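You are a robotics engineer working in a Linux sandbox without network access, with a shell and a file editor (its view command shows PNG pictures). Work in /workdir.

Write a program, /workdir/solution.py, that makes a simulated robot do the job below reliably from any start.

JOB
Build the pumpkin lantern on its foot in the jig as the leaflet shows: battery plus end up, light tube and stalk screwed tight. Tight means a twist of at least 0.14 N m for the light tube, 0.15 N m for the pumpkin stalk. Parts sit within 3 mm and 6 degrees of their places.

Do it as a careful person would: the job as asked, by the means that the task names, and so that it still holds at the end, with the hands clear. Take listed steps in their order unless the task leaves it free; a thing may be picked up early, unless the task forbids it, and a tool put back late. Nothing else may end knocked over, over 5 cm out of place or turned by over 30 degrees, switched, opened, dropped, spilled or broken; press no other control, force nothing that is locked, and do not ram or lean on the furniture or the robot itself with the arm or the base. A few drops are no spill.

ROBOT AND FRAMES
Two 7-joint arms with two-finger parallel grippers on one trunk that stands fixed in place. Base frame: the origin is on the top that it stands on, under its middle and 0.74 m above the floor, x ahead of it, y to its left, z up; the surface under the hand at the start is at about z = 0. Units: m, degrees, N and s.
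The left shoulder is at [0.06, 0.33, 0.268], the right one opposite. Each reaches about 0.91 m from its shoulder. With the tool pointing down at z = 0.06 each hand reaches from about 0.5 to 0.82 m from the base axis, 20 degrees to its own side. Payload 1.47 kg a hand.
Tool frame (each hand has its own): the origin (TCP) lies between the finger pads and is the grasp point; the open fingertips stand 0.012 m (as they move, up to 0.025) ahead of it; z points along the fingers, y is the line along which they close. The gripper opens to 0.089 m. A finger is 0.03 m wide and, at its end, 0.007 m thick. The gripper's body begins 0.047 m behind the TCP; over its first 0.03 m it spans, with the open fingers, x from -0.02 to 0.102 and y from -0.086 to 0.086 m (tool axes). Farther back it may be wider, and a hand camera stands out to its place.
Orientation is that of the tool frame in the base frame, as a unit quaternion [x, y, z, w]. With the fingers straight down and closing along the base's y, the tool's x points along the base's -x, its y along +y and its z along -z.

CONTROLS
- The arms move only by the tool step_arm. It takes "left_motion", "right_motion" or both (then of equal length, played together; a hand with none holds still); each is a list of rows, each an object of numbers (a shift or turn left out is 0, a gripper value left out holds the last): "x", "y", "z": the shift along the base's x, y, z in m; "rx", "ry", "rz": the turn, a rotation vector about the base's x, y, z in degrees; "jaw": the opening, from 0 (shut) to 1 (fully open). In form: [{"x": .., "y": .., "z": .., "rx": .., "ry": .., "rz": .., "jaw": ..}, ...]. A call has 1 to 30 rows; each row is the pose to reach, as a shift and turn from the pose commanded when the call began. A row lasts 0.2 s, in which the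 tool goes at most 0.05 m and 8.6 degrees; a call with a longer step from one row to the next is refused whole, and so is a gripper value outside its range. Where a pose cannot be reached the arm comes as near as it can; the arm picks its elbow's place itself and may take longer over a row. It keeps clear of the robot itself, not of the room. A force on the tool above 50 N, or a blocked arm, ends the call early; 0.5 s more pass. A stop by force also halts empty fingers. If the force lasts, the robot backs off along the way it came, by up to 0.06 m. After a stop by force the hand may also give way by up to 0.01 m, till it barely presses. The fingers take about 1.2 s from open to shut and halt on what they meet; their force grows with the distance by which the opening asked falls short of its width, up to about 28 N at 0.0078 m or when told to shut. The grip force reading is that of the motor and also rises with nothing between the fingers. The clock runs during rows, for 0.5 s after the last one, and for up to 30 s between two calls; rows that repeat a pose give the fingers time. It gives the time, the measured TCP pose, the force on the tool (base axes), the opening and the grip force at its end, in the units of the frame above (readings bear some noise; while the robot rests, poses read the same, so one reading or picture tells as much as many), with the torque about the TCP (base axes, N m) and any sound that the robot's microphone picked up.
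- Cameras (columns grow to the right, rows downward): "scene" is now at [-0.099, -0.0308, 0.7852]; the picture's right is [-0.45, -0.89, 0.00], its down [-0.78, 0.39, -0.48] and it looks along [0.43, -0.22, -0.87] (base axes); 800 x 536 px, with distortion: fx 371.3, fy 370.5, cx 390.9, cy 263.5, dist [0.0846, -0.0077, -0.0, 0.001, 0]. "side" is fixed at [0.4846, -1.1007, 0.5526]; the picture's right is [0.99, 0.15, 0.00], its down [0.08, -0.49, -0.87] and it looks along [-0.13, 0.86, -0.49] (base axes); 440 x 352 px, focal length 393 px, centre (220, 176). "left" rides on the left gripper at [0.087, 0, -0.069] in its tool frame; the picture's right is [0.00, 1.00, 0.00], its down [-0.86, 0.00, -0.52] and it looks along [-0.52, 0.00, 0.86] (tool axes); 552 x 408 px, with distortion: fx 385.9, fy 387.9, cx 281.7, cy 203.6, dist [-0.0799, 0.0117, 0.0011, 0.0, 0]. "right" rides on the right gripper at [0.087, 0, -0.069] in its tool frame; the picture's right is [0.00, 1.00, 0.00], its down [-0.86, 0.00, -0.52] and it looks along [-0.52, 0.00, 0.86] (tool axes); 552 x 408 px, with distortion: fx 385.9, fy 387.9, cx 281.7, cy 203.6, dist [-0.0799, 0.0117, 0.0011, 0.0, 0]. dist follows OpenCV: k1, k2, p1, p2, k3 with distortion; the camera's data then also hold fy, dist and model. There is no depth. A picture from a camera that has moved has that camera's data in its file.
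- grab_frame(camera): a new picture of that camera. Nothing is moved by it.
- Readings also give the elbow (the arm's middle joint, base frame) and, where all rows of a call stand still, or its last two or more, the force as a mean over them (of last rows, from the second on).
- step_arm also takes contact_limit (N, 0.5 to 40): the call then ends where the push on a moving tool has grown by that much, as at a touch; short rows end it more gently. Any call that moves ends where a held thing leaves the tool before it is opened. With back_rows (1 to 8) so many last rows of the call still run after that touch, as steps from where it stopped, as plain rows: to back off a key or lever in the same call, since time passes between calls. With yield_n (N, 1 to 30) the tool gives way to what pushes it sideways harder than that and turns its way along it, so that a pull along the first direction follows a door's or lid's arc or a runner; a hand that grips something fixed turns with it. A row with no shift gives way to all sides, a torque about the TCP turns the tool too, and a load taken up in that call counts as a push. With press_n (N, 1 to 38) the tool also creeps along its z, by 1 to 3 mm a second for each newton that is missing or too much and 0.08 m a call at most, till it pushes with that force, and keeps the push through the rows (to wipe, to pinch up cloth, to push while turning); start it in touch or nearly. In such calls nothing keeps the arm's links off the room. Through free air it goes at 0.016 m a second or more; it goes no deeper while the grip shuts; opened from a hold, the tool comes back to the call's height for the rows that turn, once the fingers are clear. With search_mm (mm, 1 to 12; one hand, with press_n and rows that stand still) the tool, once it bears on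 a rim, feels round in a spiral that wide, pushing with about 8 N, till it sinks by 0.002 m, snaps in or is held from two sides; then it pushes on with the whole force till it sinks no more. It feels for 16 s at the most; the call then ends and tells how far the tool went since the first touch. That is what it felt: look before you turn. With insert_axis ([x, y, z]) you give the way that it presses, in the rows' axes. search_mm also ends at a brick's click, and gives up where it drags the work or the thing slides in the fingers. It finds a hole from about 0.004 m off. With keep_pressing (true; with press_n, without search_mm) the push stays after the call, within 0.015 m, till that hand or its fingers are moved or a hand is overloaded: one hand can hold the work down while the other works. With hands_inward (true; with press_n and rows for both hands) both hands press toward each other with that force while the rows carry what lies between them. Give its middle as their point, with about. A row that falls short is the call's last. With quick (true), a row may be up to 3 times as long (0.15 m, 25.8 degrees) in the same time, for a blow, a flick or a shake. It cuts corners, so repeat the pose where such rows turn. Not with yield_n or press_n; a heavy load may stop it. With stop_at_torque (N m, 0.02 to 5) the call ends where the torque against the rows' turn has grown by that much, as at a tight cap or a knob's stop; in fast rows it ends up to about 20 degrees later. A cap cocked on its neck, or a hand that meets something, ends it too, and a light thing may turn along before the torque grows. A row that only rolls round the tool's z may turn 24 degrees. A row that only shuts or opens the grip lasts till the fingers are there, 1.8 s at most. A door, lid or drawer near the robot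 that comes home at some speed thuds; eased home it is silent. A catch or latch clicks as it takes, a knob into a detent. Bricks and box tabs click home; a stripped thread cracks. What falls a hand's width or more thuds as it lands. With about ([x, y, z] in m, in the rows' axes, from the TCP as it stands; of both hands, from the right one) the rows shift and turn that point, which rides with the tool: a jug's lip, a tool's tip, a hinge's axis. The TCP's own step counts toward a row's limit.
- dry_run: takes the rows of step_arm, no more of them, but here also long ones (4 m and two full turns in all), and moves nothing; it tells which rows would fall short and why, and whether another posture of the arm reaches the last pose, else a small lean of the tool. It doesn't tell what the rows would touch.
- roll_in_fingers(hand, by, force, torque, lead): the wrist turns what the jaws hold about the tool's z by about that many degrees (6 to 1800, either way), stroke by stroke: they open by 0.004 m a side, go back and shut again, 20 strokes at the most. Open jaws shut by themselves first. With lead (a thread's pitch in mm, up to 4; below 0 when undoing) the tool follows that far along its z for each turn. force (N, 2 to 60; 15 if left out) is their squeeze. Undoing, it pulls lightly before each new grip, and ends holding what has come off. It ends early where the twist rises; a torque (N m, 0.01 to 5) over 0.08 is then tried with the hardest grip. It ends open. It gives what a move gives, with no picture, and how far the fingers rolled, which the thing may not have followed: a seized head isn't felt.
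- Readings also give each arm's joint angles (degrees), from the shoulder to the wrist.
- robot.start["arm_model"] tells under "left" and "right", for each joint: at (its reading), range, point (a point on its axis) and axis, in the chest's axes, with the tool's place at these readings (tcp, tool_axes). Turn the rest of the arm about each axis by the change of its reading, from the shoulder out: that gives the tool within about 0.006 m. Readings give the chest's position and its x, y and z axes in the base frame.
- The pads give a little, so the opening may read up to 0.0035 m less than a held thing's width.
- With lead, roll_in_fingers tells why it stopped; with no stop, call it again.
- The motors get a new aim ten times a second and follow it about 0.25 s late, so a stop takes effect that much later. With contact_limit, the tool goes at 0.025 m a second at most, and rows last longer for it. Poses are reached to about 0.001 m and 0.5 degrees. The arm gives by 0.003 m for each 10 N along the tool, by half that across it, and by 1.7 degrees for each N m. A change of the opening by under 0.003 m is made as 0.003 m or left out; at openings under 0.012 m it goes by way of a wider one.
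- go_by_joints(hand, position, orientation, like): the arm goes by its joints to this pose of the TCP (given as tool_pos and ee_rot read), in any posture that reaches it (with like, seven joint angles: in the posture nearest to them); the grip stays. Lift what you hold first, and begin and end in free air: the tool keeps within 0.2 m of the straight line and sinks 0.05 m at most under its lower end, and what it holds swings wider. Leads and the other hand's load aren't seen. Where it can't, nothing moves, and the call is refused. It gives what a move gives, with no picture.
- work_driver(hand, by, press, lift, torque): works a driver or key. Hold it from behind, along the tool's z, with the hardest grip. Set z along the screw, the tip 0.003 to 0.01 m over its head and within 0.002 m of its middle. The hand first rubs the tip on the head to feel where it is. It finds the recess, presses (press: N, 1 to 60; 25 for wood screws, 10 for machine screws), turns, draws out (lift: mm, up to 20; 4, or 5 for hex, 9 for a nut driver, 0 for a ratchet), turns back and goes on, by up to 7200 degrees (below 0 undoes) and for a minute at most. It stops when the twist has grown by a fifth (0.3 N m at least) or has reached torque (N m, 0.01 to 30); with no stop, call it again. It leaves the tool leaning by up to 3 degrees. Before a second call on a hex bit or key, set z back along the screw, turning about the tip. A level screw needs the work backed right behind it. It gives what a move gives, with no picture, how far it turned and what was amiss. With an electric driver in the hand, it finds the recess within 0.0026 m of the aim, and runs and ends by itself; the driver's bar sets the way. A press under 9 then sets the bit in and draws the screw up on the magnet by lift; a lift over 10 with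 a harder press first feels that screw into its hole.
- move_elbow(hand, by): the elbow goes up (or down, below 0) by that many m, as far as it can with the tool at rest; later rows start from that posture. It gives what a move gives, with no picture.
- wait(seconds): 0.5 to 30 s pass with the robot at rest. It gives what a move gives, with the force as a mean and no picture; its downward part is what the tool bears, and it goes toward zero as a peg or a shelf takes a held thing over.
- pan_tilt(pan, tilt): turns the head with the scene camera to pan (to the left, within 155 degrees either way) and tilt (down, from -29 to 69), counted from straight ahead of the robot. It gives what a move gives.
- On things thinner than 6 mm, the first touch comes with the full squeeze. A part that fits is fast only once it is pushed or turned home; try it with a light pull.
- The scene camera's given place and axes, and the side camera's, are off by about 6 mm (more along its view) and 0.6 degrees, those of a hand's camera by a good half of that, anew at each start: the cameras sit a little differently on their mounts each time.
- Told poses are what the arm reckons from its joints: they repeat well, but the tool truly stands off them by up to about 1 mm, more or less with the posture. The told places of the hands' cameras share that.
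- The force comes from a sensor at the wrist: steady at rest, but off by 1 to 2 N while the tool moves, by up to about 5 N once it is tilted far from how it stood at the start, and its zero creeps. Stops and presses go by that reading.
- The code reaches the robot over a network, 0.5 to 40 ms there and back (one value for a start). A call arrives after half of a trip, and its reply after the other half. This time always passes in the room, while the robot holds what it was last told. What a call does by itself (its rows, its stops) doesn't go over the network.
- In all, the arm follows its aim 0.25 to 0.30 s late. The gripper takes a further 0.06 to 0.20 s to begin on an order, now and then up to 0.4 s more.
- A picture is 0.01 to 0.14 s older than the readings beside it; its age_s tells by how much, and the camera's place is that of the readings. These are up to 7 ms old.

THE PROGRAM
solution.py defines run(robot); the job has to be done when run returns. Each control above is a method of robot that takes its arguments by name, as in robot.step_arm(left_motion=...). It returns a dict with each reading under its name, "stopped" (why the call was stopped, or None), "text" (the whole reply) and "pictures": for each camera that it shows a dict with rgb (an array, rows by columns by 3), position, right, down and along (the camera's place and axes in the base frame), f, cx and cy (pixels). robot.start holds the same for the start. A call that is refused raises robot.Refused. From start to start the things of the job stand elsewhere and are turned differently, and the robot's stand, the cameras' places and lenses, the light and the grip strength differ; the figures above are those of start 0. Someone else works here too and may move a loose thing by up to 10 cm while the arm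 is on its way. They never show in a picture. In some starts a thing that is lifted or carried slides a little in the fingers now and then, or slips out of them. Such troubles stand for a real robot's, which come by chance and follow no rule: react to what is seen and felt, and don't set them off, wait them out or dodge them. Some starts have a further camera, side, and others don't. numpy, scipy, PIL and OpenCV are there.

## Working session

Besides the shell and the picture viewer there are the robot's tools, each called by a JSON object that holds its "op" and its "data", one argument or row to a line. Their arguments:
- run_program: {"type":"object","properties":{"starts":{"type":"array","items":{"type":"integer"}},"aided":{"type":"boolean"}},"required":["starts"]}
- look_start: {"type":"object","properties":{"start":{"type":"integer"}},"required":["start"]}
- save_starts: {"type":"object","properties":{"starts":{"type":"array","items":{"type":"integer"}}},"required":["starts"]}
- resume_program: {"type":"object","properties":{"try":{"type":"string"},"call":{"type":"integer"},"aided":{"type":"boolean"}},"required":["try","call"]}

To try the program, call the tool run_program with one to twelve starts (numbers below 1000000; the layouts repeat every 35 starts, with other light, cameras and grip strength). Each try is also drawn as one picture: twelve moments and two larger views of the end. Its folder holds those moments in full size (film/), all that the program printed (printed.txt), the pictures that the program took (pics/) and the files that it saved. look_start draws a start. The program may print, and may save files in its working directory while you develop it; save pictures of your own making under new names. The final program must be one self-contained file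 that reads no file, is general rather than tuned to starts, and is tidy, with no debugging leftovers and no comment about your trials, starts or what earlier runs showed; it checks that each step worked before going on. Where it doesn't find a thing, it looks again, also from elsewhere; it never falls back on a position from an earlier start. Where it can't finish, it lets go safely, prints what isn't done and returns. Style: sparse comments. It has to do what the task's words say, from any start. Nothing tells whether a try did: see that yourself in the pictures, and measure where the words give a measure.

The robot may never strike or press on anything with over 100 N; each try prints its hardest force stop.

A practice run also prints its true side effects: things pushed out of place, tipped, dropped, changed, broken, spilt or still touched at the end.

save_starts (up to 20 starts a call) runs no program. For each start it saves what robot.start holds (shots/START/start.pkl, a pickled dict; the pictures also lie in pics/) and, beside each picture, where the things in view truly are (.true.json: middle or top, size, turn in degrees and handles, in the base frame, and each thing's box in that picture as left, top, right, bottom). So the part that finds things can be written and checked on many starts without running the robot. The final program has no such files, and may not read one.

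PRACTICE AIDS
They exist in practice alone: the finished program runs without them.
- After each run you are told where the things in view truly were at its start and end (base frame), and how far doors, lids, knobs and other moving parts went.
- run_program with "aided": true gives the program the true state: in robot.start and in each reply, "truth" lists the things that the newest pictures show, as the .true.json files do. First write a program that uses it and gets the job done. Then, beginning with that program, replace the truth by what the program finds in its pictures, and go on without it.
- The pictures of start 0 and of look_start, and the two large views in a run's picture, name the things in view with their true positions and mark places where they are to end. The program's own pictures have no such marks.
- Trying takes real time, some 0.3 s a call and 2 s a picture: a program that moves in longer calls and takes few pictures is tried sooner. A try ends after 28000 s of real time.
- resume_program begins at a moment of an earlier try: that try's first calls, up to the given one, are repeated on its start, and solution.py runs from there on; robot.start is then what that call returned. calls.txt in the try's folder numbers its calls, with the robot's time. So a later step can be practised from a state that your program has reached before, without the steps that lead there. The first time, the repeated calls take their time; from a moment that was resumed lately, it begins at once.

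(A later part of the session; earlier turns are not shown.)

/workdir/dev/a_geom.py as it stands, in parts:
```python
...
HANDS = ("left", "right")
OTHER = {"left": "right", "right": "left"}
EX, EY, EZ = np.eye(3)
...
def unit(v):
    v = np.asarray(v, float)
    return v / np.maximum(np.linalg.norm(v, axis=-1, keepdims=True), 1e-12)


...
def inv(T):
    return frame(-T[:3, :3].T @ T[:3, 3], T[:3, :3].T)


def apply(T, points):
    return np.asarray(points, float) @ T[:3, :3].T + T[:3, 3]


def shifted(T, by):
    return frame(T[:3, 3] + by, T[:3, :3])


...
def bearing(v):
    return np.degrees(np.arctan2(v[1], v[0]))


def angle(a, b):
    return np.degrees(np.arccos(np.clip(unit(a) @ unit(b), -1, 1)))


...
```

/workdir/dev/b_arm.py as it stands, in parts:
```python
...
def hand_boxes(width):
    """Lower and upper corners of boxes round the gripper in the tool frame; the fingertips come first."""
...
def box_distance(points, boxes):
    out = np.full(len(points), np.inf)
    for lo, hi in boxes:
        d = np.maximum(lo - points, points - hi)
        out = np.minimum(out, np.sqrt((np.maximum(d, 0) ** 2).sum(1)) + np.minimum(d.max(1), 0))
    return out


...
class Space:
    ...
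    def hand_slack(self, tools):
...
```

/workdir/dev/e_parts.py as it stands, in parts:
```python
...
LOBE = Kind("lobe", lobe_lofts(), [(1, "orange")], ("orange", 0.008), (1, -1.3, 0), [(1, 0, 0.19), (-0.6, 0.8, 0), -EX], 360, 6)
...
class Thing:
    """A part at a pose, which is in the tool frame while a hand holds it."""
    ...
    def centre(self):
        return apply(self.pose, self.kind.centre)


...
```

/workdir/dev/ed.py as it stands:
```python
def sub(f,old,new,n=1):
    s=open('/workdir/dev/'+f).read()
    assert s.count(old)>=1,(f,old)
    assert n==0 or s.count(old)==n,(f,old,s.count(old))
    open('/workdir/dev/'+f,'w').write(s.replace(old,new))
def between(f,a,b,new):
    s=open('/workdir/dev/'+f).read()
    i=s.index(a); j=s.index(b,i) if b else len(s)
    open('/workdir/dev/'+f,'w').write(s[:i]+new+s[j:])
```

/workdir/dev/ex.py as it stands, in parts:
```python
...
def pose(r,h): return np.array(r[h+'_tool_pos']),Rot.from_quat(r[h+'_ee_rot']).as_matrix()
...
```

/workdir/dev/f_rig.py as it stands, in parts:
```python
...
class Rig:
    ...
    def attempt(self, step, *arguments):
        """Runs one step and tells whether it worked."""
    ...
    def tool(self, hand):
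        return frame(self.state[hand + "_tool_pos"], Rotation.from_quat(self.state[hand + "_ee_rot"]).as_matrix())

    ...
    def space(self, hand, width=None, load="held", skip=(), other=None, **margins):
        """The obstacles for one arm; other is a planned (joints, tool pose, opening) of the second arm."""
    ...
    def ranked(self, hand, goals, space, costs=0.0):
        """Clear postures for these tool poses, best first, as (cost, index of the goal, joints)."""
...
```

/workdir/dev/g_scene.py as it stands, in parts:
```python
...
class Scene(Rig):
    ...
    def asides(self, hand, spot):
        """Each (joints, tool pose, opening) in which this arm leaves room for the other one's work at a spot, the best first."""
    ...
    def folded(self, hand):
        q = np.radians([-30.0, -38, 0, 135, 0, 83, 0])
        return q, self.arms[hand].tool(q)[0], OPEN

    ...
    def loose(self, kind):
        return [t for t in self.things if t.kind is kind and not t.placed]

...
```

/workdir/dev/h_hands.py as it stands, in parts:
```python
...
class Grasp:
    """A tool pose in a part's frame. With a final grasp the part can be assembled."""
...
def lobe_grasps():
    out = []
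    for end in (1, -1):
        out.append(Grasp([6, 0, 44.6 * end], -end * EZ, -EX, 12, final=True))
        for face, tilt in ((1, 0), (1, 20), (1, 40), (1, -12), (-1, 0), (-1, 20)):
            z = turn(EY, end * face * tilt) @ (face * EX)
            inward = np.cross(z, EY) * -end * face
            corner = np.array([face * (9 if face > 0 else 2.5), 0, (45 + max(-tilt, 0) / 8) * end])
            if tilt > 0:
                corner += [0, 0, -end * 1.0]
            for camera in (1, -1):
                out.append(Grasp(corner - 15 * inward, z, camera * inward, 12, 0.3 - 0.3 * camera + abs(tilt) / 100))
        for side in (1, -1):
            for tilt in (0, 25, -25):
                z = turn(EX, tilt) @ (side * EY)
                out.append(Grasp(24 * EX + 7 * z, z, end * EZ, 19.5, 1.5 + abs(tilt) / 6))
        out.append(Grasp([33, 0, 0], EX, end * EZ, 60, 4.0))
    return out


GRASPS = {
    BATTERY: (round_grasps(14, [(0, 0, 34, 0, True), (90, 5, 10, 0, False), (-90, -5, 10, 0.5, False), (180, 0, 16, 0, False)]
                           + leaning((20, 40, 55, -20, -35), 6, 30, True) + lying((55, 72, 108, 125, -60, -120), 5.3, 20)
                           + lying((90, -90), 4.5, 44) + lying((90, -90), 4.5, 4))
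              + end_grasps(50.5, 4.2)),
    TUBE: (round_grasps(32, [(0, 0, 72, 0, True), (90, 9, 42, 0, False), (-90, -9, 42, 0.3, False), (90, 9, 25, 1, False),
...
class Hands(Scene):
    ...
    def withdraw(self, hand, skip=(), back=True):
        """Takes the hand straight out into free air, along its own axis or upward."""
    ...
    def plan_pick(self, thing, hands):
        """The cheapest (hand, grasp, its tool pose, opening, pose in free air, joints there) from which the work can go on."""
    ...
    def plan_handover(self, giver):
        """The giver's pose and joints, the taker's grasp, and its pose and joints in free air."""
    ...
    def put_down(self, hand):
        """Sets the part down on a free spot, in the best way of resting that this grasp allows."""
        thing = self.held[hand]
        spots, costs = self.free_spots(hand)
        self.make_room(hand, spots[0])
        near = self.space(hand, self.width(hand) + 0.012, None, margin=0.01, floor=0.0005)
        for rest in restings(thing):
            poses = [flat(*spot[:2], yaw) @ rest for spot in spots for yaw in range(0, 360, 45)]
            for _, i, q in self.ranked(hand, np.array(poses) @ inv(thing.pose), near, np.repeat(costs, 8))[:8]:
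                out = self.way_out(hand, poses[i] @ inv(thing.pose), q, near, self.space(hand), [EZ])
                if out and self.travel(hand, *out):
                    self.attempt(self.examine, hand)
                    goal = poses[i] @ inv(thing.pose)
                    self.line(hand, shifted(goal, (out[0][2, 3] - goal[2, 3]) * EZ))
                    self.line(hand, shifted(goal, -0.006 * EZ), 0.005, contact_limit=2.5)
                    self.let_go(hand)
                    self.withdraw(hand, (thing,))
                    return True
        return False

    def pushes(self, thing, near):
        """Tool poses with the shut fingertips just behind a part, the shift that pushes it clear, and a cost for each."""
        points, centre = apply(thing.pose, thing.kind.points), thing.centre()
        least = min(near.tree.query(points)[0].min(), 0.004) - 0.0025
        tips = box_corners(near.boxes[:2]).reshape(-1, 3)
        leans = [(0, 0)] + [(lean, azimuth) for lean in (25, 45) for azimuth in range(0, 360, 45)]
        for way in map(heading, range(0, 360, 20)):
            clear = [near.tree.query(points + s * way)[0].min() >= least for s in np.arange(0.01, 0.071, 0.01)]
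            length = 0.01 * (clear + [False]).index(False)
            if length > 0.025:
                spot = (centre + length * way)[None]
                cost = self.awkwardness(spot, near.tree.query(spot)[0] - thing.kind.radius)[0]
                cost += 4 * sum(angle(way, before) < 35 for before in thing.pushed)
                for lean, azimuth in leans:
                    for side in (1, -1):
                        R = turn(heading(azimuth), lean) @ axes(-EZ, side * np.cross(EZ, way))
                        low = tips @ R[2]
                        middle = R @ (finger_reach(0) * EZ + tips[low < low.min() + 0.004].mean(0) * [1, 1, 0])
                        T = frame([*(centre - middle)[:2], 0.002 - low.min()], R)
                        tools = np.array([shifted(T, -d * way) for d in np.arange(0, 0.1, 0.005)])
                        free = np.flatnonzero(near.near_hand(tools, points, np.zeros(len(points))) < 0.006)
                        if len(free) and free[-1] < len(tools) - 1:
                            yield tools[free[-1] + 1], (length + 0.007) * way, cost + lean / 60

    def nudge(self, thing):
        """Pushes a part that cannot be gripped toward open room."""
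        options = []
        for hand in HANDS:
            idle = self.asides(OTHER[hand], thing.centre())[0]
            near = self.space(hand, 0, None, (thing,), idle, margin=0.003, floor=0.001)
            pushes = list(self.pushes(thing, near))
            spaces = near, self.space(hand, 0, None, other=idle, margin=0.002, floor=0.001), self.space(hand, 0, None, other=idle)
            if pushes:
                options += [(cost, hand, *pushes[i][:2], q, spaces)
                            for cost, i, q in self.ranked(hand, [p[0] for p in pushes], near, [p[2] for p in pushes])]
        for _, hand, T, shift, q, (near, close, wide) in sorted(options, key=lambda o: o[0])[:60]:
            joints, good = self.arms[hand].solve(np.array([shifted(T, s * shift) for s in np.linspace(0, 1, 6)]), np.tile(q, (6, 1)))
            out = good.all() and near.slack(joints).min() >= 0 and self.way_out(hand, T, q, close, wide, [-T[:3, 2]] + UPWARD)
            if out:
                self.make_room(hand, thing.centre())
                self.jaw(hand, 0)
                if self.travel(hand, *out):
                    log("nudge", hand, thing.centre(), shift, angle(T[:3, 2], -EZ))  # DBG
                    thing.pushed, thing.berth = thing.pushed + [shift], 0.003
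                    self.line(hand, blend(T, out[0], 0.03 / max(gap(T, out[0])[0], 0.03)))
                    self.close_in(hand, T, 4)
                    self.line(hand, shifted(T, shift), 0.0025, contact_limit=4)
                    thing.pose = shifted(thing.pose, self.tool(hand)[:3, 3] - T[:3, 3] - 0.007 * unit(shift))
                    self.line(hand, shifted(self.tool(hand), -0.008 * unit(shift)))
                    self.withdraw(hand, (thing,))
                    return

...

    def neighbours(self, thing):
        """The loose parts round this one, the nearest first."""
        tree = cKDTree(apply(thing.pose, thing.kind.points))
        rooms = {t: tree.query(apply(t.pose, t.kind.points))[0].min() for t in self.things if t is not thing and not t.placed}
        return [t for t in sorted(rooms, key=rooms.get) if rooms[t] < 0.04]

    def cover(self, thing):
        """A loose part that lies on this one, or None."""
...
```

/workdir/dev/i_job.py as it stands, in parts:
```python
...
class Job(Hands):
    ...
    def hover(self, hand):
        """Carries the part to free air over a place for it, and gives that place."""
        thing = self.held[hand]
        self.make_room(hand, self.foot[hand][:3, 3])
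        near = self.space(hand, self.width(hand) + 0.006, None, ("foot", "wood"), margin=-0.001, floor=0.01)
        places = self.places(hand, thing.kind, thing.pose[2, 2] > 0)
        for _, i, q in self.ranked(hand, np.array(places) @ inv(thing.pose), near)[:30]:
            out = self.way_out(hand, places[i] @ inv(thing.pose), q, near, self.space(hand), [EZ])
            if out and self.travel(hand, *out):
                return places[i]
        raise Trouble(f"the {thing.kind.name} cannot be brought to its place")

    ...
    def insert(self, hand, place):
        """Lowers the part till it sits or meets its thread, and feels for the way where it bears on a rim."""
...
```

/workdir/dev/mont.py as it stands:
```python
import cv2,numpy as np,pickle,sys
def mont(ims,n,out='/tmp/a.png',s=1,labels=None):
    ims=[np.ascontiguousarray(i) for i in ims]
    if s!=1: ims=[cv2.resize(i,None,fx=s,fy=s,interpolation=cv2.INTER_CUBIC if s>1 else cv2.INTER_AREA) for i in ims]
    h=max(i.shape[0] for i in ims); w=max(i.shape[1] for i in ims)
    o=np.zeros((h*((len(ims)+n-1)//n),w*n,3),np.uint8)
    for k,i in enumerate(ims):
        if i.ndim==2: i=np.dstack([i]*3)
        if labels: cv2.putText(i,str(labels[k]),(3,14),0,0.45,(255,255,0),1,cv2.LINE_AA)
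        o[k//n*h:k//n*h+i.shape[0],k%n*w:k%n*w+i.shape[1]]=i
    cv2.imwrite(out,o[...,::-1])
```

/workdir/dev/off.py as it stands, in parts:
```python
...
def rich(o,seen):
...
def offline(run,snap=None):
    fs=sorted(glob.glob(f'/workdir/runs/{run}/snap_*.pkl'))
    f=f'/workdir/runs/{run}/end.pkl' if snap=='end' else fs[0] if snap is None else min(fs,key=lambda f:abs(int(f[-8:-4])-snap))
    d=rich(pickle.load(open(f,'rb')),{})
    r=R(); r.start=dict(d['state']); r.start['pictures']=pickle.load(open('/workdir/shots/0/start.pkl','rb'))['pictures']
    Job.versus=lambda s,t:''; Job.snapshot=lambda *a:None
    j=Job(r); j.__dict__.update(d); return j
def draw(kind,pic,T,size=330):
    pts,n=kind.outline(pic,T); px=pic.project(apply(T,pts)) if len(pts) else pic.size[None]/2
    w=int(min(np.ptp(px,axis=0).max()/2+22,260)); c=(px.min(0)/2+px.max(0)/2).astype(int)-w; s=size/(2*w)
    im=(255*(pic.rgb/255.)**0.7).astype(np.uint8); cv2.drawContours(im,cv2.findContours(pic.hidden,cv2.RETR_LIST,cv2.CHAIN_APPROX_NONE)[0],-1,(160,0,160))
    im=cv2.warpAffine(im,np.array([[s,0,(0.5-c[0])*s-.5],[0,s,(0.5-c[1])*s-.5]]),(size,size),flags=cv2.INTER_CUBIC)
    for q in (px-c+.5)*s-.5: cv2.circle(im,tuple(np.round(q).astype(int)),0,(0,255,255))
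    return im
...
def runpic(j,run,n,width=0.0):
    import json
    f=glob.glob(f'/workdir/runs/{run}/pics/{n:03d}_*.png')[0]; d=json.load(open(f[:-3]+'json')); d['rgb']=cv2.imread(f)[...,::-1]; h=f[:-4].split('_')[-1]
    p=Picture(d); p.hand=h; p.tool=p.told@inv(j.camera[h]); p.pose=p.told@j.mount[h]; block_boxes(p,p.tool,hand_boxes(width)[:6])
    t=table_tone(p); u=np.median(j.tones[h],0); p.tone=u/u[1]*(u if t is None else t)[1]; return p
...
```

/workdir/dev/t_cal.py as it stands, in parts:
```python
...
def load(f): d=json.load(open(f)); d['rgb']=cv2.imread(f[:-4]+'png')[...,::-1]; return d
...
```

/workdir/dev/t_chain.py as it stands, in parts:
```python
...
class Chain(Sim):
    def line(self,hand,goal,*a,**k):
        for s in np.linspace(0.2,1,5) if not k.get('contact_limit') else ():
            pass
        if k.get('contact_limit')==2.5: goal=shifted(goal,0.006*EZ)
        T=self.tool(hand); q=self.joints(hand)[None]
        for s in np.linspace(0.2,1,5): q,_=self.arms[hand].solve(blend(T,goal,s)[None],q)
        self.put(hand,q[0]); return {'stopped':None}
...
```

View /workdir/runs/046_start45/film.png

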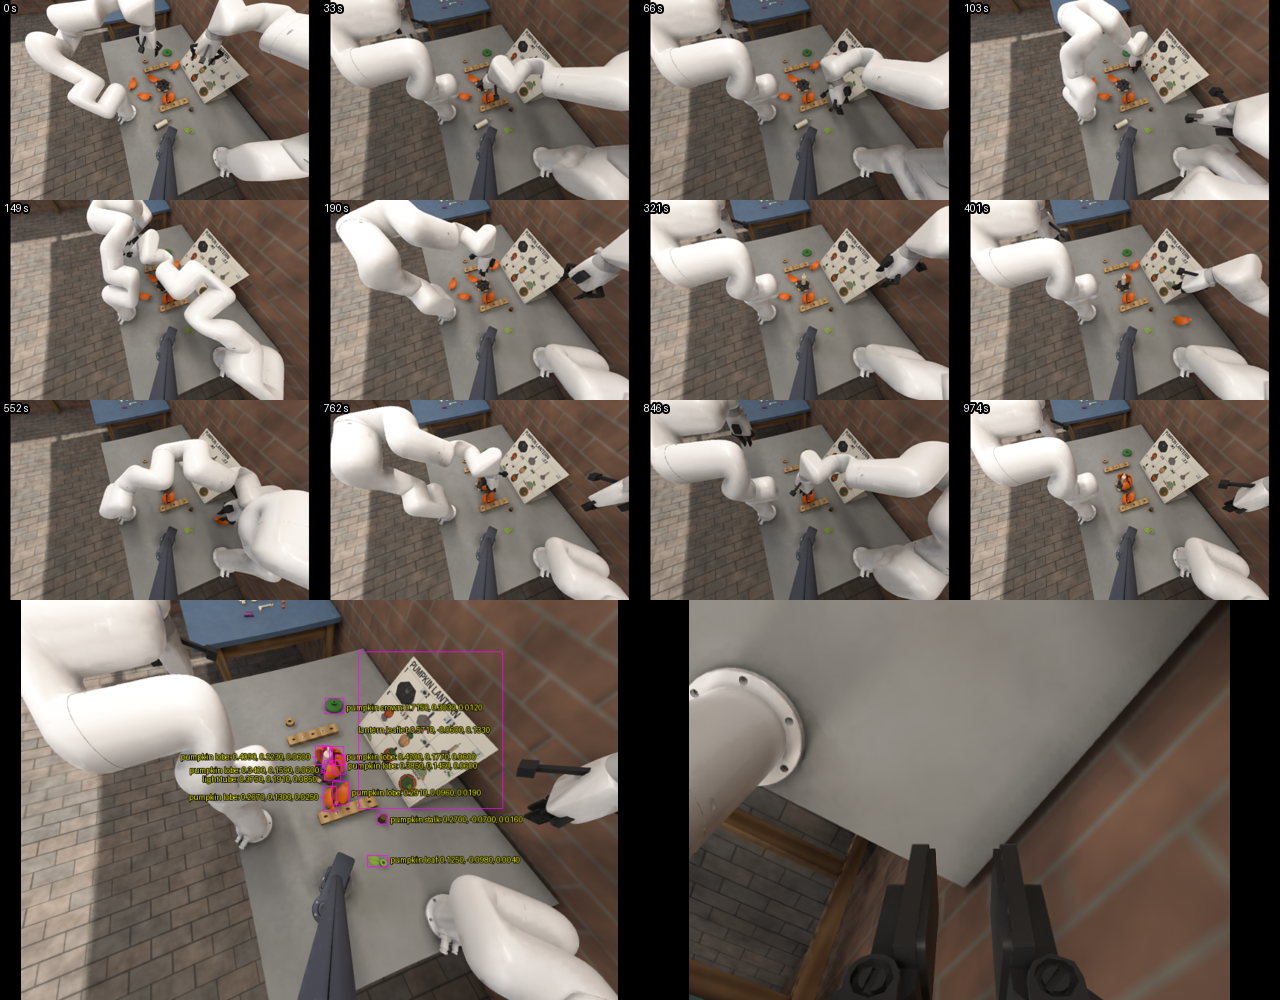

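```bash
cd /workdir/dev; cat > /tmp/t1.py <<'E'
import sys; sys.path.insert(0,'/workdir/dev')
from off import *
np.set_printoptions(precision=3,suppress=True)
run='046_start45'
for s in (629,641,654,671,690,964):
    j=offline(run,s); print(s)
    for t in j.loose(LOBE): print('  ',t.centre(),f'q{t.quality:.2f} s{t.shown:.2f}',t.misses,'x',t.pose[:3,0],'z',t.pose[:3,2],'cover',j.cover(t) is not None, 'low',apply(t.pose,t.kind.points)[:,2].min().round(4))
j=offline(run,964)
fs=sorted(glob.glob(f'/workdir/runs/{run}/pics/*.png')); ims=[]
for f in fs[-12:]:
    n=int(os.path.basename(f)[:3]); p=runpic(j,run,n,0.026)
    for t in j.loose(LOBE): ims.append(draw(LOBE,p,t.pose,220))
mont(ims,6)
E
python3 /tmp/t1.py
```

```text
629
   [0.292 0.095 0.018] q0.87 s0.96 1 x [-0.177  0.01  -0.984] z [ 0.984 -0.025 -0.177] cover False low 0.0
   [0.267 0.131 0.026] q0.69 s0.78 0 x [-0.209  0.889  0.408] z [-0.932 -0.308  0.193] cover False low 0.0003
641
   [0.291 0.095 0.018] q0.88 s1.00 1 x [-0.178  0.009 -0.984] z [ 0.984 -0.024 -0.178] cover False low 0.0001
   [0.267 0.131 0.026] q0.73 s0.96 1 x [-0.211  0.901  0.38 ] z [-0.932 -0.303  0.201] cover False low 0.0003
654
   [0.291 0.095 0.018] q0.86 s0.96 2 x [-0.185  0.006 -0.983] z [ 0.982 -0.022 -0.185] cover False low 0.0001
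   [0.267 0.131 0.027] q0.62 s0.72 1 x [-0.216  0.892  0.397] z [-0.927 -0.315  0.204] cover False low 0.001
671
   [0.291 0.095 0.018] q0.90 s1.00 2 x [-0.176  0.008 -0.984] z [ 0.984 -0.025 -0.176] cover False low 0.0
   [0.267 0.131 0.026] q0.76 s1.00 2 x [-0.217  0.907  0.36 ] z [-0.935 -0.3    0.19 ] cover False low 0.0001
690
   [0.268 0.132 0.026] q0.70 s1.00 2 x [-0.215  0.901  0.375] z [-0.937 -0.299  0.182] cover False low 0.0006
   [0.292 0.096 0.018] q0.69 s1.00 3 x [-0.173 -0.001 -0.985] z [ 0.985 -0.018 -0.173] cover False low 0.0
964
   [0.267 0.131 0.026] q0.75 s0.98 10 x [-0.211  0.904  0.372] z [-0.934 -0.298  0.195] cover False low 0.0001
   [0.291 0.095 0.018] q0.74 s0.92 10 x [-0.173  0.001 -0.985] z [ 0.985 -0.022 -0.173] cover False low 0.0
```

View /tmp/a.png

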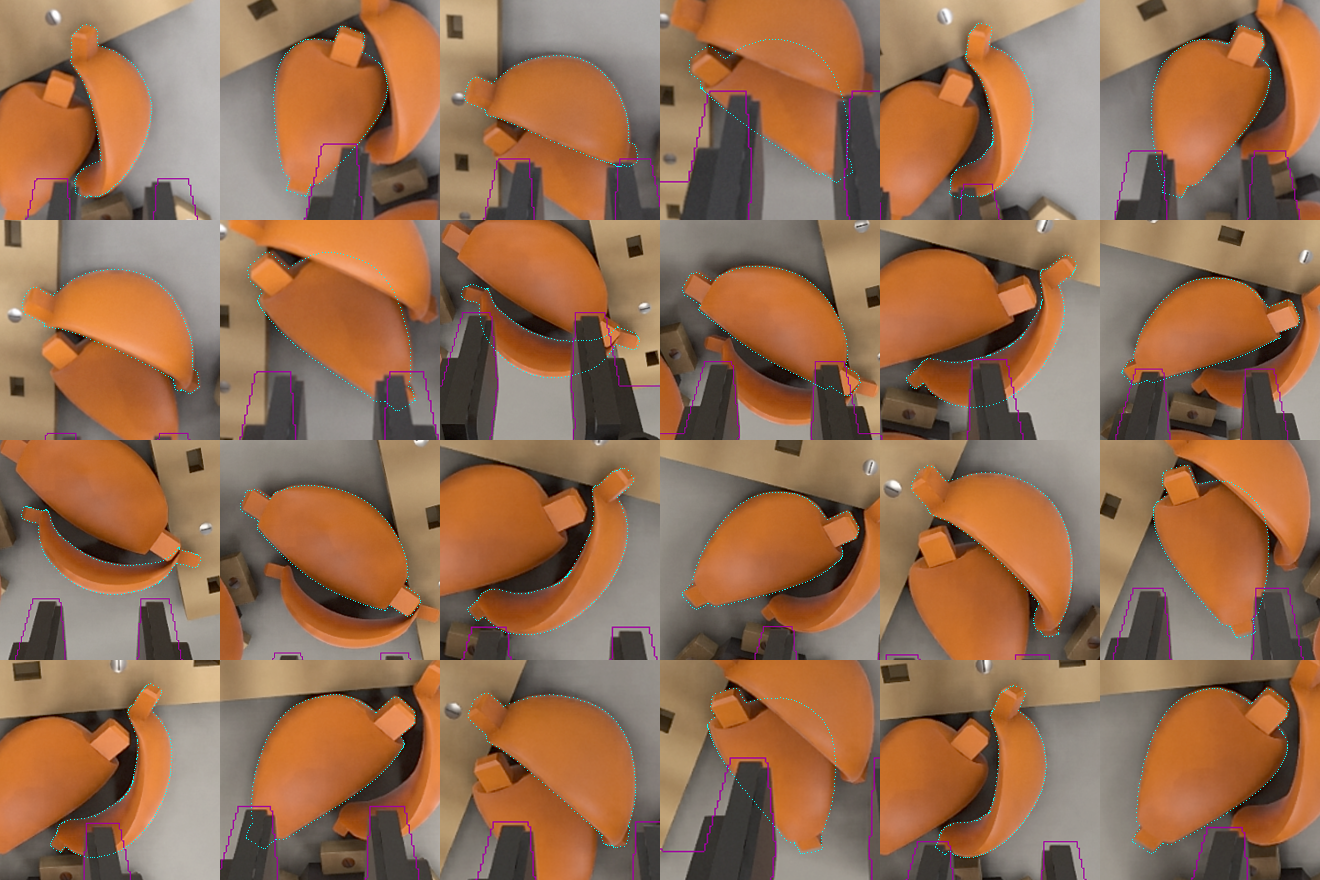

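```bash
cd /workdir/dev; cat b_arm.py | sed -n 95,276p; cat > /tmp/t1.py <<'E'
import sys; sys.path.insert(0,'/workdir/dev')
from off import *
import off,time
np.set_printoptions(precision=3,suppress=True)
run='046_start45'
for f in ('step_0318.pkl','step_0463.pkl','step_0690.pkl'):
    j=offline(run,964); d=rich(pickle.load(open(f'/workdir/runs/{run}/{f}','rb')),{}); j.__dict__.update(d)
    print(f)
    for t in j.loose(LOBE):
        if np.linalg.norm(t.centre()[:2]-[0.28,0.11])>0.06: continue
        print(' ',t.centre(),t.quality,t.pose[:3,0])
        for berth in (0.003,0.001,-0.001):
            t.berth=berth; t0=time.time(); p=j.plan_pick(t,HANDS)
            print('    ',berth,p and (p[0],p[1].width,round(angle(p[2][:3,2],-EZ))),round(time.time()-t0,1))
        near=j.space('left',0.02,None,(t,),j.folded('right'),margin=0,floor=0.0005)
        for g in GRASPS[LOBE]:
            T=t.pose@g.pose
            if T[2,2]<-0.45:
                near=j.space('left',g.width+0.007,None,(t,),j.folded('right'),margin=0,floor=0.0005)
                others=[u for u in j.things if not u.placed]
                fixed=j.space('left',g.width+0.007,None,others,j.folded('right'),margin=0,floor=0.0005)
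                print('       ',g.width,round(angle(T[:3,2],-EZ)),T[:3,3],(near.hand_slack([T])*1000).round(1),(fixed.hand_slack([T])*1000).round(1),[len(j.ranked(h,[T],j.space(h,g.width+0.007,None,others,j.folded(OTHER[h]),margin=-0.01,floor=-0.01))) for h in HANDS])
E
python3 /tmp/t1.py
```

```text
            spin = Rotation.from_matrix(goals[:, :3, :3] @ T[:, :3, :3].transpose(0, 2, 1)).as_rotvec()
            error = np.hstack([goals[:, :3, 3] - T[:, :3, 3], 0.3 * spin])
            size = np.linalg.norm(error, axis=1)
            if k == rounds:
                return q, size < 5e-4
            drift = np.zeros_like(q)
            if swivel is not None and k < rounds - 4:
                drift = 0.5 * (np.maximum(self.low + 0.3 - q, 0) - np.maximum(q - self.high + 0.3, 0))
                drift[:, 2] += 0.5 * np.clip(swivel - q[:, 2], -0.6, 0.6)
            error *= np.minimum(1, 0.2 / np.maximum(size, 1e-9))[:, None]
            damped = J @ J.transpose(0, 2, 1) + np.eye(6) * (1e-5 + 0.01 * np.minimum(size, 0.2))[:, None, None]
            step = J.transpose(0, 2, 1) @ np.linalg.solve(damped, error[..., None] - J @ drift[..., None])
            q += step[..., 0] + drift
            if swivel is not None:
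                q[:, 4::2] = wrap(q[:, 4::2], 2 * np.pi)
            free = q[:, 6].copy()
            q = np.clip(q, self.low, self.high)
            if swivel is not None and k < rounds - 4:
                q[:, 6] = free

    def postures(self, goals):
        """Several postures for each goal: the joints, and the index of the goal that each reaches."""
        goals = np.asarray(goals)
        seeds = np.radians([[0, 0], [0, 100], [0, -100], [45, 0], [-45, 0], [90, 0], [-90, 0]])
        index = np.repeat(np.arange(len(goals)), len(seeds))
        swivel, roll = np.tile(seeds, (len(goals), 1)).T
        goals = goals[index]
        wrist = goals[:, :3, 3] - 0.25 * goals[:, :3, 2] - self.shoulder
        q = np.tile(np.radians([0.0, 5, 0, 100, 0, 70, 0]), (len(goals), 1))
        q[:, 0] = np.arctan2(wrist[:, 1], wrist[:, 0]) * self.spin[0, 2] - 0.8 * swivel
        q[:, 2], q[:, 4] = swivel, roll
        left = self.tool(q)[:, :3, :3].transpose(0, 2, 1) @ goals[:, :3, :3]
        q[:, 6] = np.arctan2(left[:, 1, 0] - left[:, 0, 1], left[:, 0, 0] + left[:, 1, 1]) * self.spin[6, 2]
        q, good = self.solve(goals, q, swivel, 22)
        return q[good], index[good]

    def strain(self, q):
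        """Low for upright postures far from joint limits and singularities."""
        ease = np.linalg.svd(self.jacobian(self.links(q))[1], compute_uv=False)[:, -1]
        limit = np.maximum(0.35 - np.minimum(q - self.low, self.high - q), 0) / 0.35
        return (0.35 * q[:, 2] ** 2 + 0.1 * q[:, 4] ** 2 + 1.5 * (limit ** 2).sum(1)
                + 4 * (np.maximum(0.09 - ease, 0) / 0.09) ** 2 + np.maximum(-q[:, 1] - 0.9, 0))


def box_points(lo, hi, step):
    """Points on the faces of a box."""
    ticks = [np.linspace(a, b, int(np.ceil((b - a) / step)) + 1) for a, b in zip(lo, hi)]
    grid = np.stack(np.meshgrid(*ticks), -1).reshape(-1, 3)
    return grid[np.any(np.isclose(grid, lo) | np.isclose(grid, hi), axis=1)]


def box_corners(boxes):
    pick = np.array([[i, j, k] for i in (0, 1) for j in (0, 1) for k in (0, 1)])
    return boxes[:, pick, np.arange(3)]


def box_distance(points, boxes):
    out = np.full(len(points), np.inf)
    for lo, hi in boxes:
        d = np.maximum(lo - points, points - hi)
        out = np.minimum(out, np.sqrt((np.maximum(d, 0) ** 2).sum(1)) + np.minimum(d.max(1), 0))
    return out


def hand_points(width, step=0.012):
    return np.vstack([box_points(lo, hi, step) for lo, hi in hand_boxes(width)])


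def mast_points():
    rings = [[r * np.cos(a), r * np.sin(a), z] for a in np.linspace(0, 2 * np.pi, 30)
             for r, z in ((0.054, 0.005), (0.054, 0.02), (0.054, 0.035), (0.04, 0.055), (0.035, 0.075))]
    pole = box_points([-0.02, -0.02, 0.11], [0.02, 0.02, 0.72], 0.02)
    pole[:, 0] -= (pole[:, 2] - 0.11) * 0.246
    return np.vstack([rings, box_points([-0.112, -0.028, 0.088], [0.077, 0.028, 0.115], 0.01), pole,
                      box_points([-0.21, -0.07, 0.72], [-0.04, 0.07, 0.9], 0.03)])


class Space:
    """What one arm has to keep clear of. Slack is the room left beyond the margins, in m."""

    def __init__(self, arm, points, balls, walls, width, load=None, margin=0.02, floor=0.08):
        self.arm, self.points, self.balls, self.walls = arm, points, balls, walls
        self.tree = cKDTree(points)
        self.boxes, self.load, self.margin, self.floor = hand_boxes(width), load, margin, floor
        self.corners = box_corners(self.boxes).reshape(-1, 3)
        if load is not None:
            self.corners = np.vstack([self.corners, load])

    def near_hand(self, tools, points, radii):
        """Distance from the gripper to the nearest of these spheres, up to about 0.03 m."""
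        if len(tools) > 100:
            return np.concatenate([self.near_hand(half, points, radii) for half in np.array_split(tools, 2)])
        middle = tools[:, :3, 3] - 0.075 * tools[:, :3, 2]
        square = (points ** 2).sum(1) - 2 * middle @ points.T + (middle ** 2).sum(1)[:, None]
        i, j = np.nonzero(square < (0.16 + radii) ** 2)
        local = np.einsum("nk,nkj->nj", points[j] - tools[i, :3, 3], tools[i, :3, :3])
        near = np.all(abs(local - [0.023, 0, -0.082]) < [0.111, 0.117, 0.138] + radii[j, None], axis=1)
        out = np.full(len(tools), 0.03)
        np.minimum.at(out, i[near], box_distance(local[near], self.boxes) - radii[j[near]])
        return out

    def hand_slack(self, tools):
        tools = np.asarray(tools)
        corners = self.corners @ tools[:, :3, :3].transpose(0, 2, 1) + tools[:, None, :3, 3]
        slack = [self.near_hand(tools, self.points, np.zeros(len(self.points))) - self.margin,
                 self.near_hand(tools, self.balls[:, :3], self.balls[:, 3]) - 0.015,
                 corners[..., 2].min(1) - self.floor]
        slack += [(corners @ normal).min(1) - offset for normal, offset in self.walls]
        if self.load is not None:
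            load = corners[:, -len(self.load):]
            slack.append(self.tree.query(load, distance_upper_bound=0.05)[0].min(1) - self.margin)
            slack.append((np.linalg.norm(load[:, :, None] - self.balls[:, :3], axis=3) - self.balls[:, 3]).min((1, 2)) - 0.01)
        return np.min(slack, axis=0)

    def slack(self, q):
        arm = self.arm
        links = arm.links(np.atleast_2d(q))
        tools, centres = links[:, 7] @ arm.rest, arm.spheres(links)
        moving, radii = centres[:, arm.link >= 2], arm.radii[arm.link >= 2]
        slack = [self.hand_slack(tools), (moving[..., 2] - radii).min(1) - 0.04,
                 (self.tree.query(moving, distance_upper_bound=0.12)[0] - radii).min(1) - 0.018,
                 (np.linalg.norm(moving[:, :, None] - self.balls[:, :3], axis=3)
                  - radii[:, None] - self.balls[:, 3]).min((1, 2)) - 0.02]
        slack += [(moving @ normal - radii).min(1) - offset for normal, offset in self.walls]
        low, high = arm.link <= 2, arm.link >= 5
        slack.append((np.linalg.norm(centres[:, high, None] - centres[:, None, low], axis=3)
                      - arm.radii[high, None] - arm.radii[low]).min((1, 2)) - 0.008)
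        own = arm.link <= 4
        local = (centres[:, own] - tools[:, None, :3, 3]) @ tools[:, :3, :3]
        reach = box_distance(local.reshape(-1, 3), self.boxes).reshape(len(tools), -1)
        if self.load is not None:
            reach = np.minimum(reach, np.linalg.norm(local[:, :, None] - self.load, axis=3).min(2))
        slack.append((reach - arm.radii[own]).min(1) - 0.012)
        return np.min(slack, axis=0)

    def route(self, start, goal, rng, plain=True):
        """Joint waypoints from start to goal, or None. Plain ways, straight or over the top, are tried first."""
        ends = self.slack(np.array([start, goal]))
        if ends[1] < -0.012:
            return None

        def free_part(a, b):
            q = np.linspace(a, b, int(np.abs(b - a).max() / 0.035) + 2)
            near = [np.abs(q - end).max(1) < 0.35 for end in (start, goal)]
            allowed = np.minimum(near[0] * min(ends[0], 0), near[1] * min(ends[1], 0)) - 0.003
            bad = np.flatnonzero(self.slack(q) < allowed)
            return (True, b) if not len(bad) else (False, q[max(bad[0] - 2, 0)])

        def shortened(path):
            out, i = [], 0
            while i < len(path) - 1:
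                i = next((j for j in range(len(path) - 1, i, -1) if free_part(path[i], path[j])[0]), None)
                if i is None:
                    return None
                out.append(path[i])
            return out

        for lift in (0, 0.06, 0.12, 0.2) if plain else ():
            q = np.linspace(start, goal, 3)
            tools = self.arm.tool(q)
            tools[:, 2, 3] = np.maximum(tools[:, 2, 3], tools[::2, 2, 3].min()) + lift
            path = shortened([start, *self.arm.solve(tools, q)[0], goal])
            if path:
                return path
        trees = [[[start]], [[goal]]]
        for k in range(300):
            this, that = trees[k % 2], trees[1 - k % 2]
            aim = start + rng.uniform(-0.1, 1.1) * (goal - start) + rng.normal(size=7) * (0.3 + k / 300)
            aim[1] -= 0.25
            aim = np.clip(aim, self.arm.low, self.arm.high)
            way = min(this, key=lambda w: np.linalg.norm(w[-1] - aim))
            node = free_part(way[-1], aim)[1]
            if np.abs(node - way[-1]).max() < 0.05:
                continue
            this.append(way + [node])
            back = min(that, key=lambda w: np.linalg.norm(w[-1] - node))
            joined, last = free_part(back[-1], node)
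            that.append(back + [last])
            if joined:
                path = (this[-1] + back[::-1])[::1 - 2 * (k % 2)]
                return shortened(path) or path[1:]
        return None
step_0318.pkl
  [0.291 0.094 0.019] 0.8782334626059736 [-0.18   0.022 -0.983]
     0.003 ('left', 0.012, 10) 0.6
     0.001 ('left', 0.012, 10) 0.6
     -0.001 ('left', 0.012, 10) 0.5
        0.012 10 [0.356 0.092 0.041] [12.5] [12.5] [6, 5]
        0.012 10 [0.356 0.092 0.041] [12.5] [12.5] [7, 5]
        0.012 30 [0.361 0.092 0.033] [2.9] [2.9] [6, 5]
        0.012 30 [0.361 0.092 0.033] [2.9] [2.9] [7, 6]
        0.012 50 [0.365 0.092 0.023] [-5.] [-5.] [6, 6]
        0.012 50 [0.365 0.092 0.023] [-15.6] [-15.6] [0, 0]
        0.012 2 [0.353 0.092 0.044] [15.] [15.] [7, 5]
        0.012 2 [0.353 0.092 0.044] [15.] [15.] [7, 5]
        0.06 10 [0.292 0.094 0.024] [-2.5] [-2.5] [7, 5]
        0.012 10 [0.238 0.095 0.062] [15.] [15.] [7, 5]
        0.012 10 [0.238 0.095 0.062] [15.] [15.] [7, 5]
        0.012 10 [0.23  0.095 0.057] [11.8] [11.8] [6, 6]
        0.012 10 [0.23  0.095 0.057] [11.8] [11.8] [6, 6]
        0.012 30 [0.224 0.095 0.049] [2.] [2.] [5, 5]
        0.012 30 [0.224 0.095 0.049] [2.] [2.] [5, 5]
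        0.012 22 [0.242 0.095 0.064] [15.] [15.] [7, 5]
        0.012 22 [0.242 0.095 0.064] [15.] [15.] [7, 5]
        0.06 10 [0.292 0.094 0.024] [-2.5] [-2.5] [7, 5]
step_0463.pkl
  [0.266 0.129 0.024] 0.5191622344885306 [-0.236  0.855  0.462]
     0.003 None 0.3
     0.001 None 0.4
     -0.001 None 0.3
        0.012 63 [0.209 0.113 0.036] [-4.5] [-4.5] [0, 0]
        0.012 63 [0.209 0.113 0.036] [-4.5] [-4.5] [0, 0]
        0.012 61 [0.205 0.105 0.034] [-5.8] [-5.8] [0, 0]
        0.012 61 [0.205 0.105 0.034] [-5.8] [-5.8] [0, 0]
        0.0195 29 [0.27  0.128 0.043] [-3.7] [9.4] [7, 2]
        0.0195 43 [0.276 0.131 0.041] [-12.] [-12.] [0, 0]
        0.0195 31 [0.262 0.126 0.043] [-7.2] [8.4] [7, 6]
        0.012 63 [0.321 0.154 0.018] [-20.7] [-20.7] [0, 0]
        0.012 63 [0.321 0.154 0.018] [-20.7] [-20.7] [0, 0]
        0.0195 29 [0.27  0.128 0.043] [-5.5] [-5.5] [7, 5]
        0.0195 43 [0.276 0.131 0.041] [-10.9] [-10.9] [0, 0]
        0.0195 31 [0.262 0.126 0.043] [-7.2] [8.4] [7, 6]
  [0.291 0.095 0.018] 0.550229150249878 [-0.219 -0.007 -0.976]
     0.003 None 0.5
     0.001 None 0.5
     -0.001 None 0.6
        0.012 13 [0.357 0.093 0.037] [-11.5] [-11.5] [0, 0]
        0.012 13 [0.357 0.093 0.037] [-11.5] [-11.5] [0, 0]
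        0.012 33 [0.362 0.092 0.029] [-11.9] [-11.9] [0, 0]
        0.012 33 [0.362 0.092 0.029] [-11.9] [-11.9] [0, 0]
        0.012 53 [0.365 0.092 0.019] [-11.8] [-11.8] [0, 0]
        0.012 53 [0.365 0.092 0.019] [-24.1] [-24.1] [0, 0]
        0.012 1 [0.353 0.093 0.04 ] [-6.5] [-6.5] [7, 5]
        0.012 1 [0.353 0.093 0.04 ] [-6.5] [-6.5] [7, 5]
        0.06 13 [0.292 0.095 0.023] [-7.1] [-2.3] [7, 5]
        0.012 13 [0.24  0.099 0.063] [-3.6] [15.] [7, 5]
        0.012 13 [0.24  0.099 0.063] [-3.6] [15.] [6, 5]
        0.012 7 [0.232 0.099 0.058] [-3.6] [13.1] [7, 6]
        0.012 7 [0.232 0.099 0.058] [-3.6] [13.1] [6, 6]
        0.012 27 [0.225 0.099 0.05 ] [-3.7] [4.3] [4, 5]
        0.012 27 [0.225 0.099 0.05 ] [-3.7] [4.3] [4, 5]
        0.012 25 [0.244 0.098 0.065] [-3.6] [15.] [7, 5]
        0.012 25 [0.244 0.098 0.065] [-3.6] [15.] [7, 5]
        0.06 13 [0.292 0.095 0.023] [-7.1] [-2.3] [6, 5]
step_0690.pkl
  [0.268 0.132 0.026] 0.7024479365612903 [-0.215  0.901  0.375]
     0.003 None 0.3
     0.001 None 0.2
     -0.001 None 0.2
        0.0195 25 [0.271 0.132 0.045] [-1.6] [11.9] [7, 1]
        0.0195 42 [0.278 0.135 0.043] [-13.5] [-13.5] [0, 0]
        0.0195 26 [0.264 0.131 0.045] [-3.9] [11.4] [7, 5]
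        0.0195 25 [0.271 0.132 0.045] [-7.] [-7.] [7, 5]
        0.0195 42 [0.278 0.135 0.043] [-9.9] [-9.9] [7, 5]
        0.0195 26 [0.264 0.131 0.045] [-3.9] [11.4] [7, 6]
  [0.292 0.096 0.018] 0.6949218616055496 [-0.173 -0.001 -0.985]
     0.003 None 0.5
     0.001 None 0.7
     -0.001 None 0.7
        0.012 10 [0.357 0.095 0.039] [-11.4] [-11.4] [0, 0]
        0.012 10 [0.357 0.095 0.039] [-11.4] [-11.4] [0, 0]
        0.012 30 [0.362 0.095 0.032] [-12.5] [-12.5] [0, 0]
        0.012 30 [0.362 0.095 0.032] [-12.5] [-12.5] [0, 0]
        0.012 50 [0.365 0.095 0.022] [-12.6] [-12.6] [0, 0]
        0.012 50 [0.365 0.095 0.022] [-15.5] [-15.5] [0, 0]
        0.012 2 [0.353 0.095 0.043] [-11.4] [-11.4] [0, 0]
        0.012 2 [0.353 0.095 0.043] [-11.4] [-11.4] [0, 0]
        0.06 10 [0.293 0.096 0.022] [-10.3] [-0.8] [7, 5]
        0.012 10 [0.239 0.097 0.06 ] [-3.4] [15.] [7, 5]
        0.012 10 [0.239 0.097 0.06 ] [-3.4] [15.] [7, 5]
        0.012 10 [0.231 0.097 0.055] [-3.4] [9.6] [6, 6]
        0.012 10 [0.231 0.097 0.055] [-3.4] [9.6] [6, 6]
        0.012 30 [0.225 0.097 0.047] [-3.6] [0.3] [4, 5]
        0.012 30 [0.225 0.097 0.047] [-3.6] [0.3] [4, 5]
        0.012 22 [0.243 0.097 0.062] [-3.4] [15.] [7, 5]
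        0.012 22 [0.243 0.097 0.062] [-3.4] [15.] [7, 5]
        0.06 10 [0.293 0.096 0.022] [-10.3] [-0.8] [7, 5]
```

```bash
cd /workdir/dev; cat > /tmp/t1.py <<'E'
import sys; sys.path.insert(0,'/workdir/dev')
from off import *
import off,time
np.set_printoptions(precision=3,suppress=True)
run='046_start45'
j=offline(run,690)
for t in j.loose(LOBE):
    print(t.centre(),t.misses,t.pushed)
    for hand in HANDS:
        idle=j.asides(OTHER[hand],t.centre())[0]
        for skip in ((t,),j.loose(LOBE)):
            near=j.space(hand,0,None,skip,idle,margin=0.003,floor=0.001)
            full=j.space(hand,0,None,(t,),idle,margin=0.003,floor=0.001)
            P=list(j.pushes(t,near))
            print('  ',hand,len(skip),len(P),sorted({round(bearing(p[1])) for p in P}),P and (full.hand_slack([p[0] for p in P])>=0).sum(),P and len(j.ranked(hand,[p[0] for p in P],full)))
import matplotlib; matplotlib.use('Agg'); import matplotlib.pyplot as plt
plt.figure(figsize=(9,9)); P=j.space('left').points; P=P[P[:,2]<0.16]; plt.scatter(P[:,0],P[:,1],c=P[:,2],s=3); plt.axis('equal'); plt.xlim(0.1,0.5); plt.ylim(-0.1,0.3); plt.savefig('/tmp/a.png',dpi=90)
E
python3 /tmp/t1.py
```

```text
[0.268 0.132 0.026] 2 []
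   left 1 80 [80, 100, 120] 1 7
   left 2 152 [-40, -20, 0, 80, 100, 120] 37 120
   right 1 80 [80, 100, 120] 1 6
   right 2 152 [-40, -20, 0, 80, 100, 120] 35 105
[0.292 0.096 0.018] 3 []
   left 1 74 [-40, -20, 0] 0 0
   left 2 216 [-40, -20, 0, 20, 80, 100, 120, 140] 40 256
   right 1 74 [-40, -20, 0] 0 0
   right 2 216 [-40, -20, 0, 20, 80, 100, 120, 140] 40 218Traceback (most recent call last):
  File "/tmp/t1.py", line 16, in <module>
    import matplotlib; matplotlib.use('Agg'); import matplotlib.pyplot as plt
    ^^^^^^^^^^^^^^^^^
ModuleNotFoundError: No module named 'matplotlib'
```

```bash
cd /workdir/dev; python3 - <<'E'
from ed import *
sub('h_hands.py','''                out.append(Grasp(24 * EX + 7 * z, z, end * EZ, 19.5, 1.5 + abs(tilt) / 6))
''','''                out.append(Grasp(24 * EX + 7 * z, z, end * EZ, 19.5, 1.5 + abs(tilt) / 6))
            out += [Grasp([0, 7 * side, 60 * end], side * EY, camera * EZ, 8, 3.0) for camera in (1, -1)]
''')
sub('h_hands.py','''    def pushes(self, thing, near):
        """Tool poses with the shut fingertips just behind a part, the shift that pushes it clear, and a cost for each."""
        points, centre = apply(thing.pose, thing.kind.points), thing.centre()
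''','''    def pushes(self, group, near):
        """Tool poses with the shut fingertips just behind these parts, the shift that pushes the first clear, and a cost for each."""
        thing = group[0]
        points, centre = np.vstack([apply(t.pose, t.kind.points) for t in group]), thing.centre()
''')
sub('h_hands.py','''        """Pushes a part that cannot be gripped toward open room."""
        options = []
''','''        """Pushes a part that cannot be gripped toward open room, every other time with those that touch it."""
        options, group = [], [thing] + self.neighbours(thing, 0.012) * (thing.misses % 2)
''')
sub('h_hands.py','''            near = self.space(hand, 0, None, (thing,), idle, margin=0.003, floor=0.001)
            pushes = list(self.pushes(thing, near))
''','''            near = self.space(hand, 0, None, group, idle, margin=0.003, floor=0.001)
            pushes = list(self.pushes(group, near))
''')
sub('h_hands.py','''                    thing.pose = shifted(thing.pose, self.tool(hand)[:3, 3] - T[:3, 3] - 0.007 * unit(shift))
                    self.line(hand, shifted(self.tool(hand), -0.008 * unit(shift)))
                    self.withdraw(hand, (thing,))
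''','''                    for part in group:
                        part.pose = shifted(part.pose, self.tool(hand)[:3, 3] - T[:3, 3] - 0.007 * unit(shift))
                    self.line(hand, shifted(self.tool(hand), -0.008 * unit(shift)))
                    self.withdraw(hand, group)
''')
sub('h_hands.py','''    def neighbours(self, thing):''','''    def neighbours(self, thing, within=0.04):''')
sub('h_hands.py','''if rooms[t] < 0.04]''','''if rooms[t] < within]''')
sub('h_hands.py','''                    self.attempt(self.examine, hand)
                    goal''','''                    self.attempt(self.examine, hand)
                    if not self.held[hand]:
                        return True
                    goal''')
sub('i_job.py','''        for _, i, q in self.ranked(hand, np.array(places) @ inv(thing.pose), near)[:30]:
''','''        # Slots beside a loose lobe are filled last, to leave room for gripping it.
        crowding = [sum(40 * max(0.17 - np.linalg.norm((t.centre() - T[:3, 3])[:2]), 0) for t in self.loose(LOBE)) for T in places]
        for _, i, q in self.ranked(hand, np.array(places) @ inv(thing.pose), near, crowding)[:30]:
''')
E
cat > /tmp/t1.py <<'E'
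import sys; sys.path.insert(0,'/workdir/dev')
from off import *
import off,time
np.set_printoptions(precision=3,suppress=True)
run='046_start45'
for s in (629,690,964):
  j=offline(run,s)
  for t in j.loose(LOBE):
    p=j.plan_pick(t,HANDS); print(s,t.centre(),p and (p[0],p[1].width,round(angle(p[2][:3,2],-EZ)),p[2][:3,3]))
    if p:
        t2=Thing(LOBE,inv(p[2])@t.pose); t2.grasp=p[1]; j.held[p[0]]=t2; j.things.remove(t); h=j.plan_handover(p[0]); print('   handover',h and h[0][:3,3]); j.held[p[0]]=None; j.things.append(t)
  for t in j.loose(LOBE):
    for m in (2,3):
        t.misses=m; j.make_room=j.jaw=lambda *a:None
        def travel(hand,*a): print('   nudge',m,hand,a[0][:3,3]); raise KeyError
        j.travel=travel
        try: j.nudge(t); print('   no nudge',m)
        except KeyError: pass
E
python3 /tmp/t1.py
```

```text
629 [0.292 0.095 0.018] None
629 [0.267 0.131 0.026] None
   no nudge 2
   nudge 3 right [0.219 0.156 0.106]
   no nudge 2
   nudge 3 right [0.229 0.164 0.106]
690 [0.268 0.132 0.026] None
690 [0.292 0.096 0.018] None
   no nudge 2
   nudge 3 right [0.229 0.164 0.106]
   no nudge 2
   nudge 3 right [0.219 0.157 0.106]
964 [0.267 0.131 0.026] None
964 [0.291 0.095 0.018] None
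   no nudge 2
   nudge 3 right [0.229 0.163 0.106]
   no nudge 2
   nudge 3 right [0.219 0.157 0.106]
```

```bash
cd /workdir/dev; cat > /tmp/t1.py <<'E'
import sys; sys.path.insert(0,'/workdir/dev')
from off import *
np.set_printoptions(precision=3,suppress=True)
j=offline('046_start45',964)
t=j.loose(LOBE)[0]
for g in GRASPS[LOBE]:
    T=t.pose@g.pose
    if T[2,2]<-0.45 and g.width==0.008:
        near=j.space('left',g.width+0.007,None,(t,),j.folded('right'),margin=0,floor=0.0005)
        fixed=j.space('left',g.width+0.007,None,j.loose(LOBE),j.folded('right'),margin=0,floor=0.0005)
        own=box_distance(apply(inv(g.pose),LOBE.points),hand_boxes(0.015)).min()
        print(round(angle(T[:3,2],-EZ)),T[:3,3],near.hand_slack([T])*1000,fixed.hand_slack([T])*1000,own*1000,[len(j.ranked(h,[T],j.space(h,g.width+0.007,None,j.loose(LOBE),j.folded(OTHER[h]),margin=-0.01,floor=-0.01))) for h in HANDS])
E
python3 /tmp/t1.py; sed -n 1,60p b_arm.py | grep -n -A22 "def hand_boxes"
```

```text
25 [0.22  0.093 0.048] [-0.524] [-0.524] 3.1146007182439455 [7, 2]
25 [0.22  0.093 0.048] [-0.524] [-0.524] 3.1146007182439455 [7, 6]
25 [0.332 0.128 0.024] [-15.74] [-15.74] 3.1146007182439455 [0, 0]
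25 [0.332 0.128 0.024] [-15.74] [-15.74] 3.1146007182439455 [0, 0]
27:def hand_boxes(width):
28-    """Lower and upper corners of boxes round the gripper in the tool frame; the fingertips come first."""
29-    tip, half = finger_reach(width), width / 2
30-    side = [([-0.015, half, tip - 0.03], [0.015, half + 0.0075, tip]),
31-            ([-0.017, half - 0.002, tip - 0.068], [0.017, half + 0.021, tip - 0.03]),
32-            ([-0.012, 0.02, -0.095], [0.012, 0.054 + 0.74 * half, tip - 0.062])]
33-    boxes = []
34-    for lo, hi in side:
35-        boxes += [(lo, hi), ([lo[0], -hi[1], lo[2]], [hi[0], -lo[1], hi[2]])]
36-    boxes += [([-0.027, -0.052, -0.10], [0.027, 0.052, -0.047]), ([-0.038, -0.052, -0.19], [0.038, 0.052, -0.10]),
37-              ([-0.058, -0.018, -0.123], [-0.03, 0.018, -0.083]), ([0.068, -0.016, -0.102], [0.104, 0.016, -0.066]),
38-              ([0.03, -0.01, -0.13], [0.075, 0.01, -0.09])]
39-    return np.array(boxes)
40-
41-
42-class Arm:
43-    """Forward and inverse kinematics, for many joint vectors (radians) at once."""
44-
45-    def __init__(self, model, chest):
46-        points, spin = np.array(model["point"]) + chest, unit(model["axis"])
47-        T, self.points, self.spin = np.eye(4), [], []
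48-        for p, a, at in zip(points, spin, model["at"]):
49-            self.points.append(apply(T, p))
```

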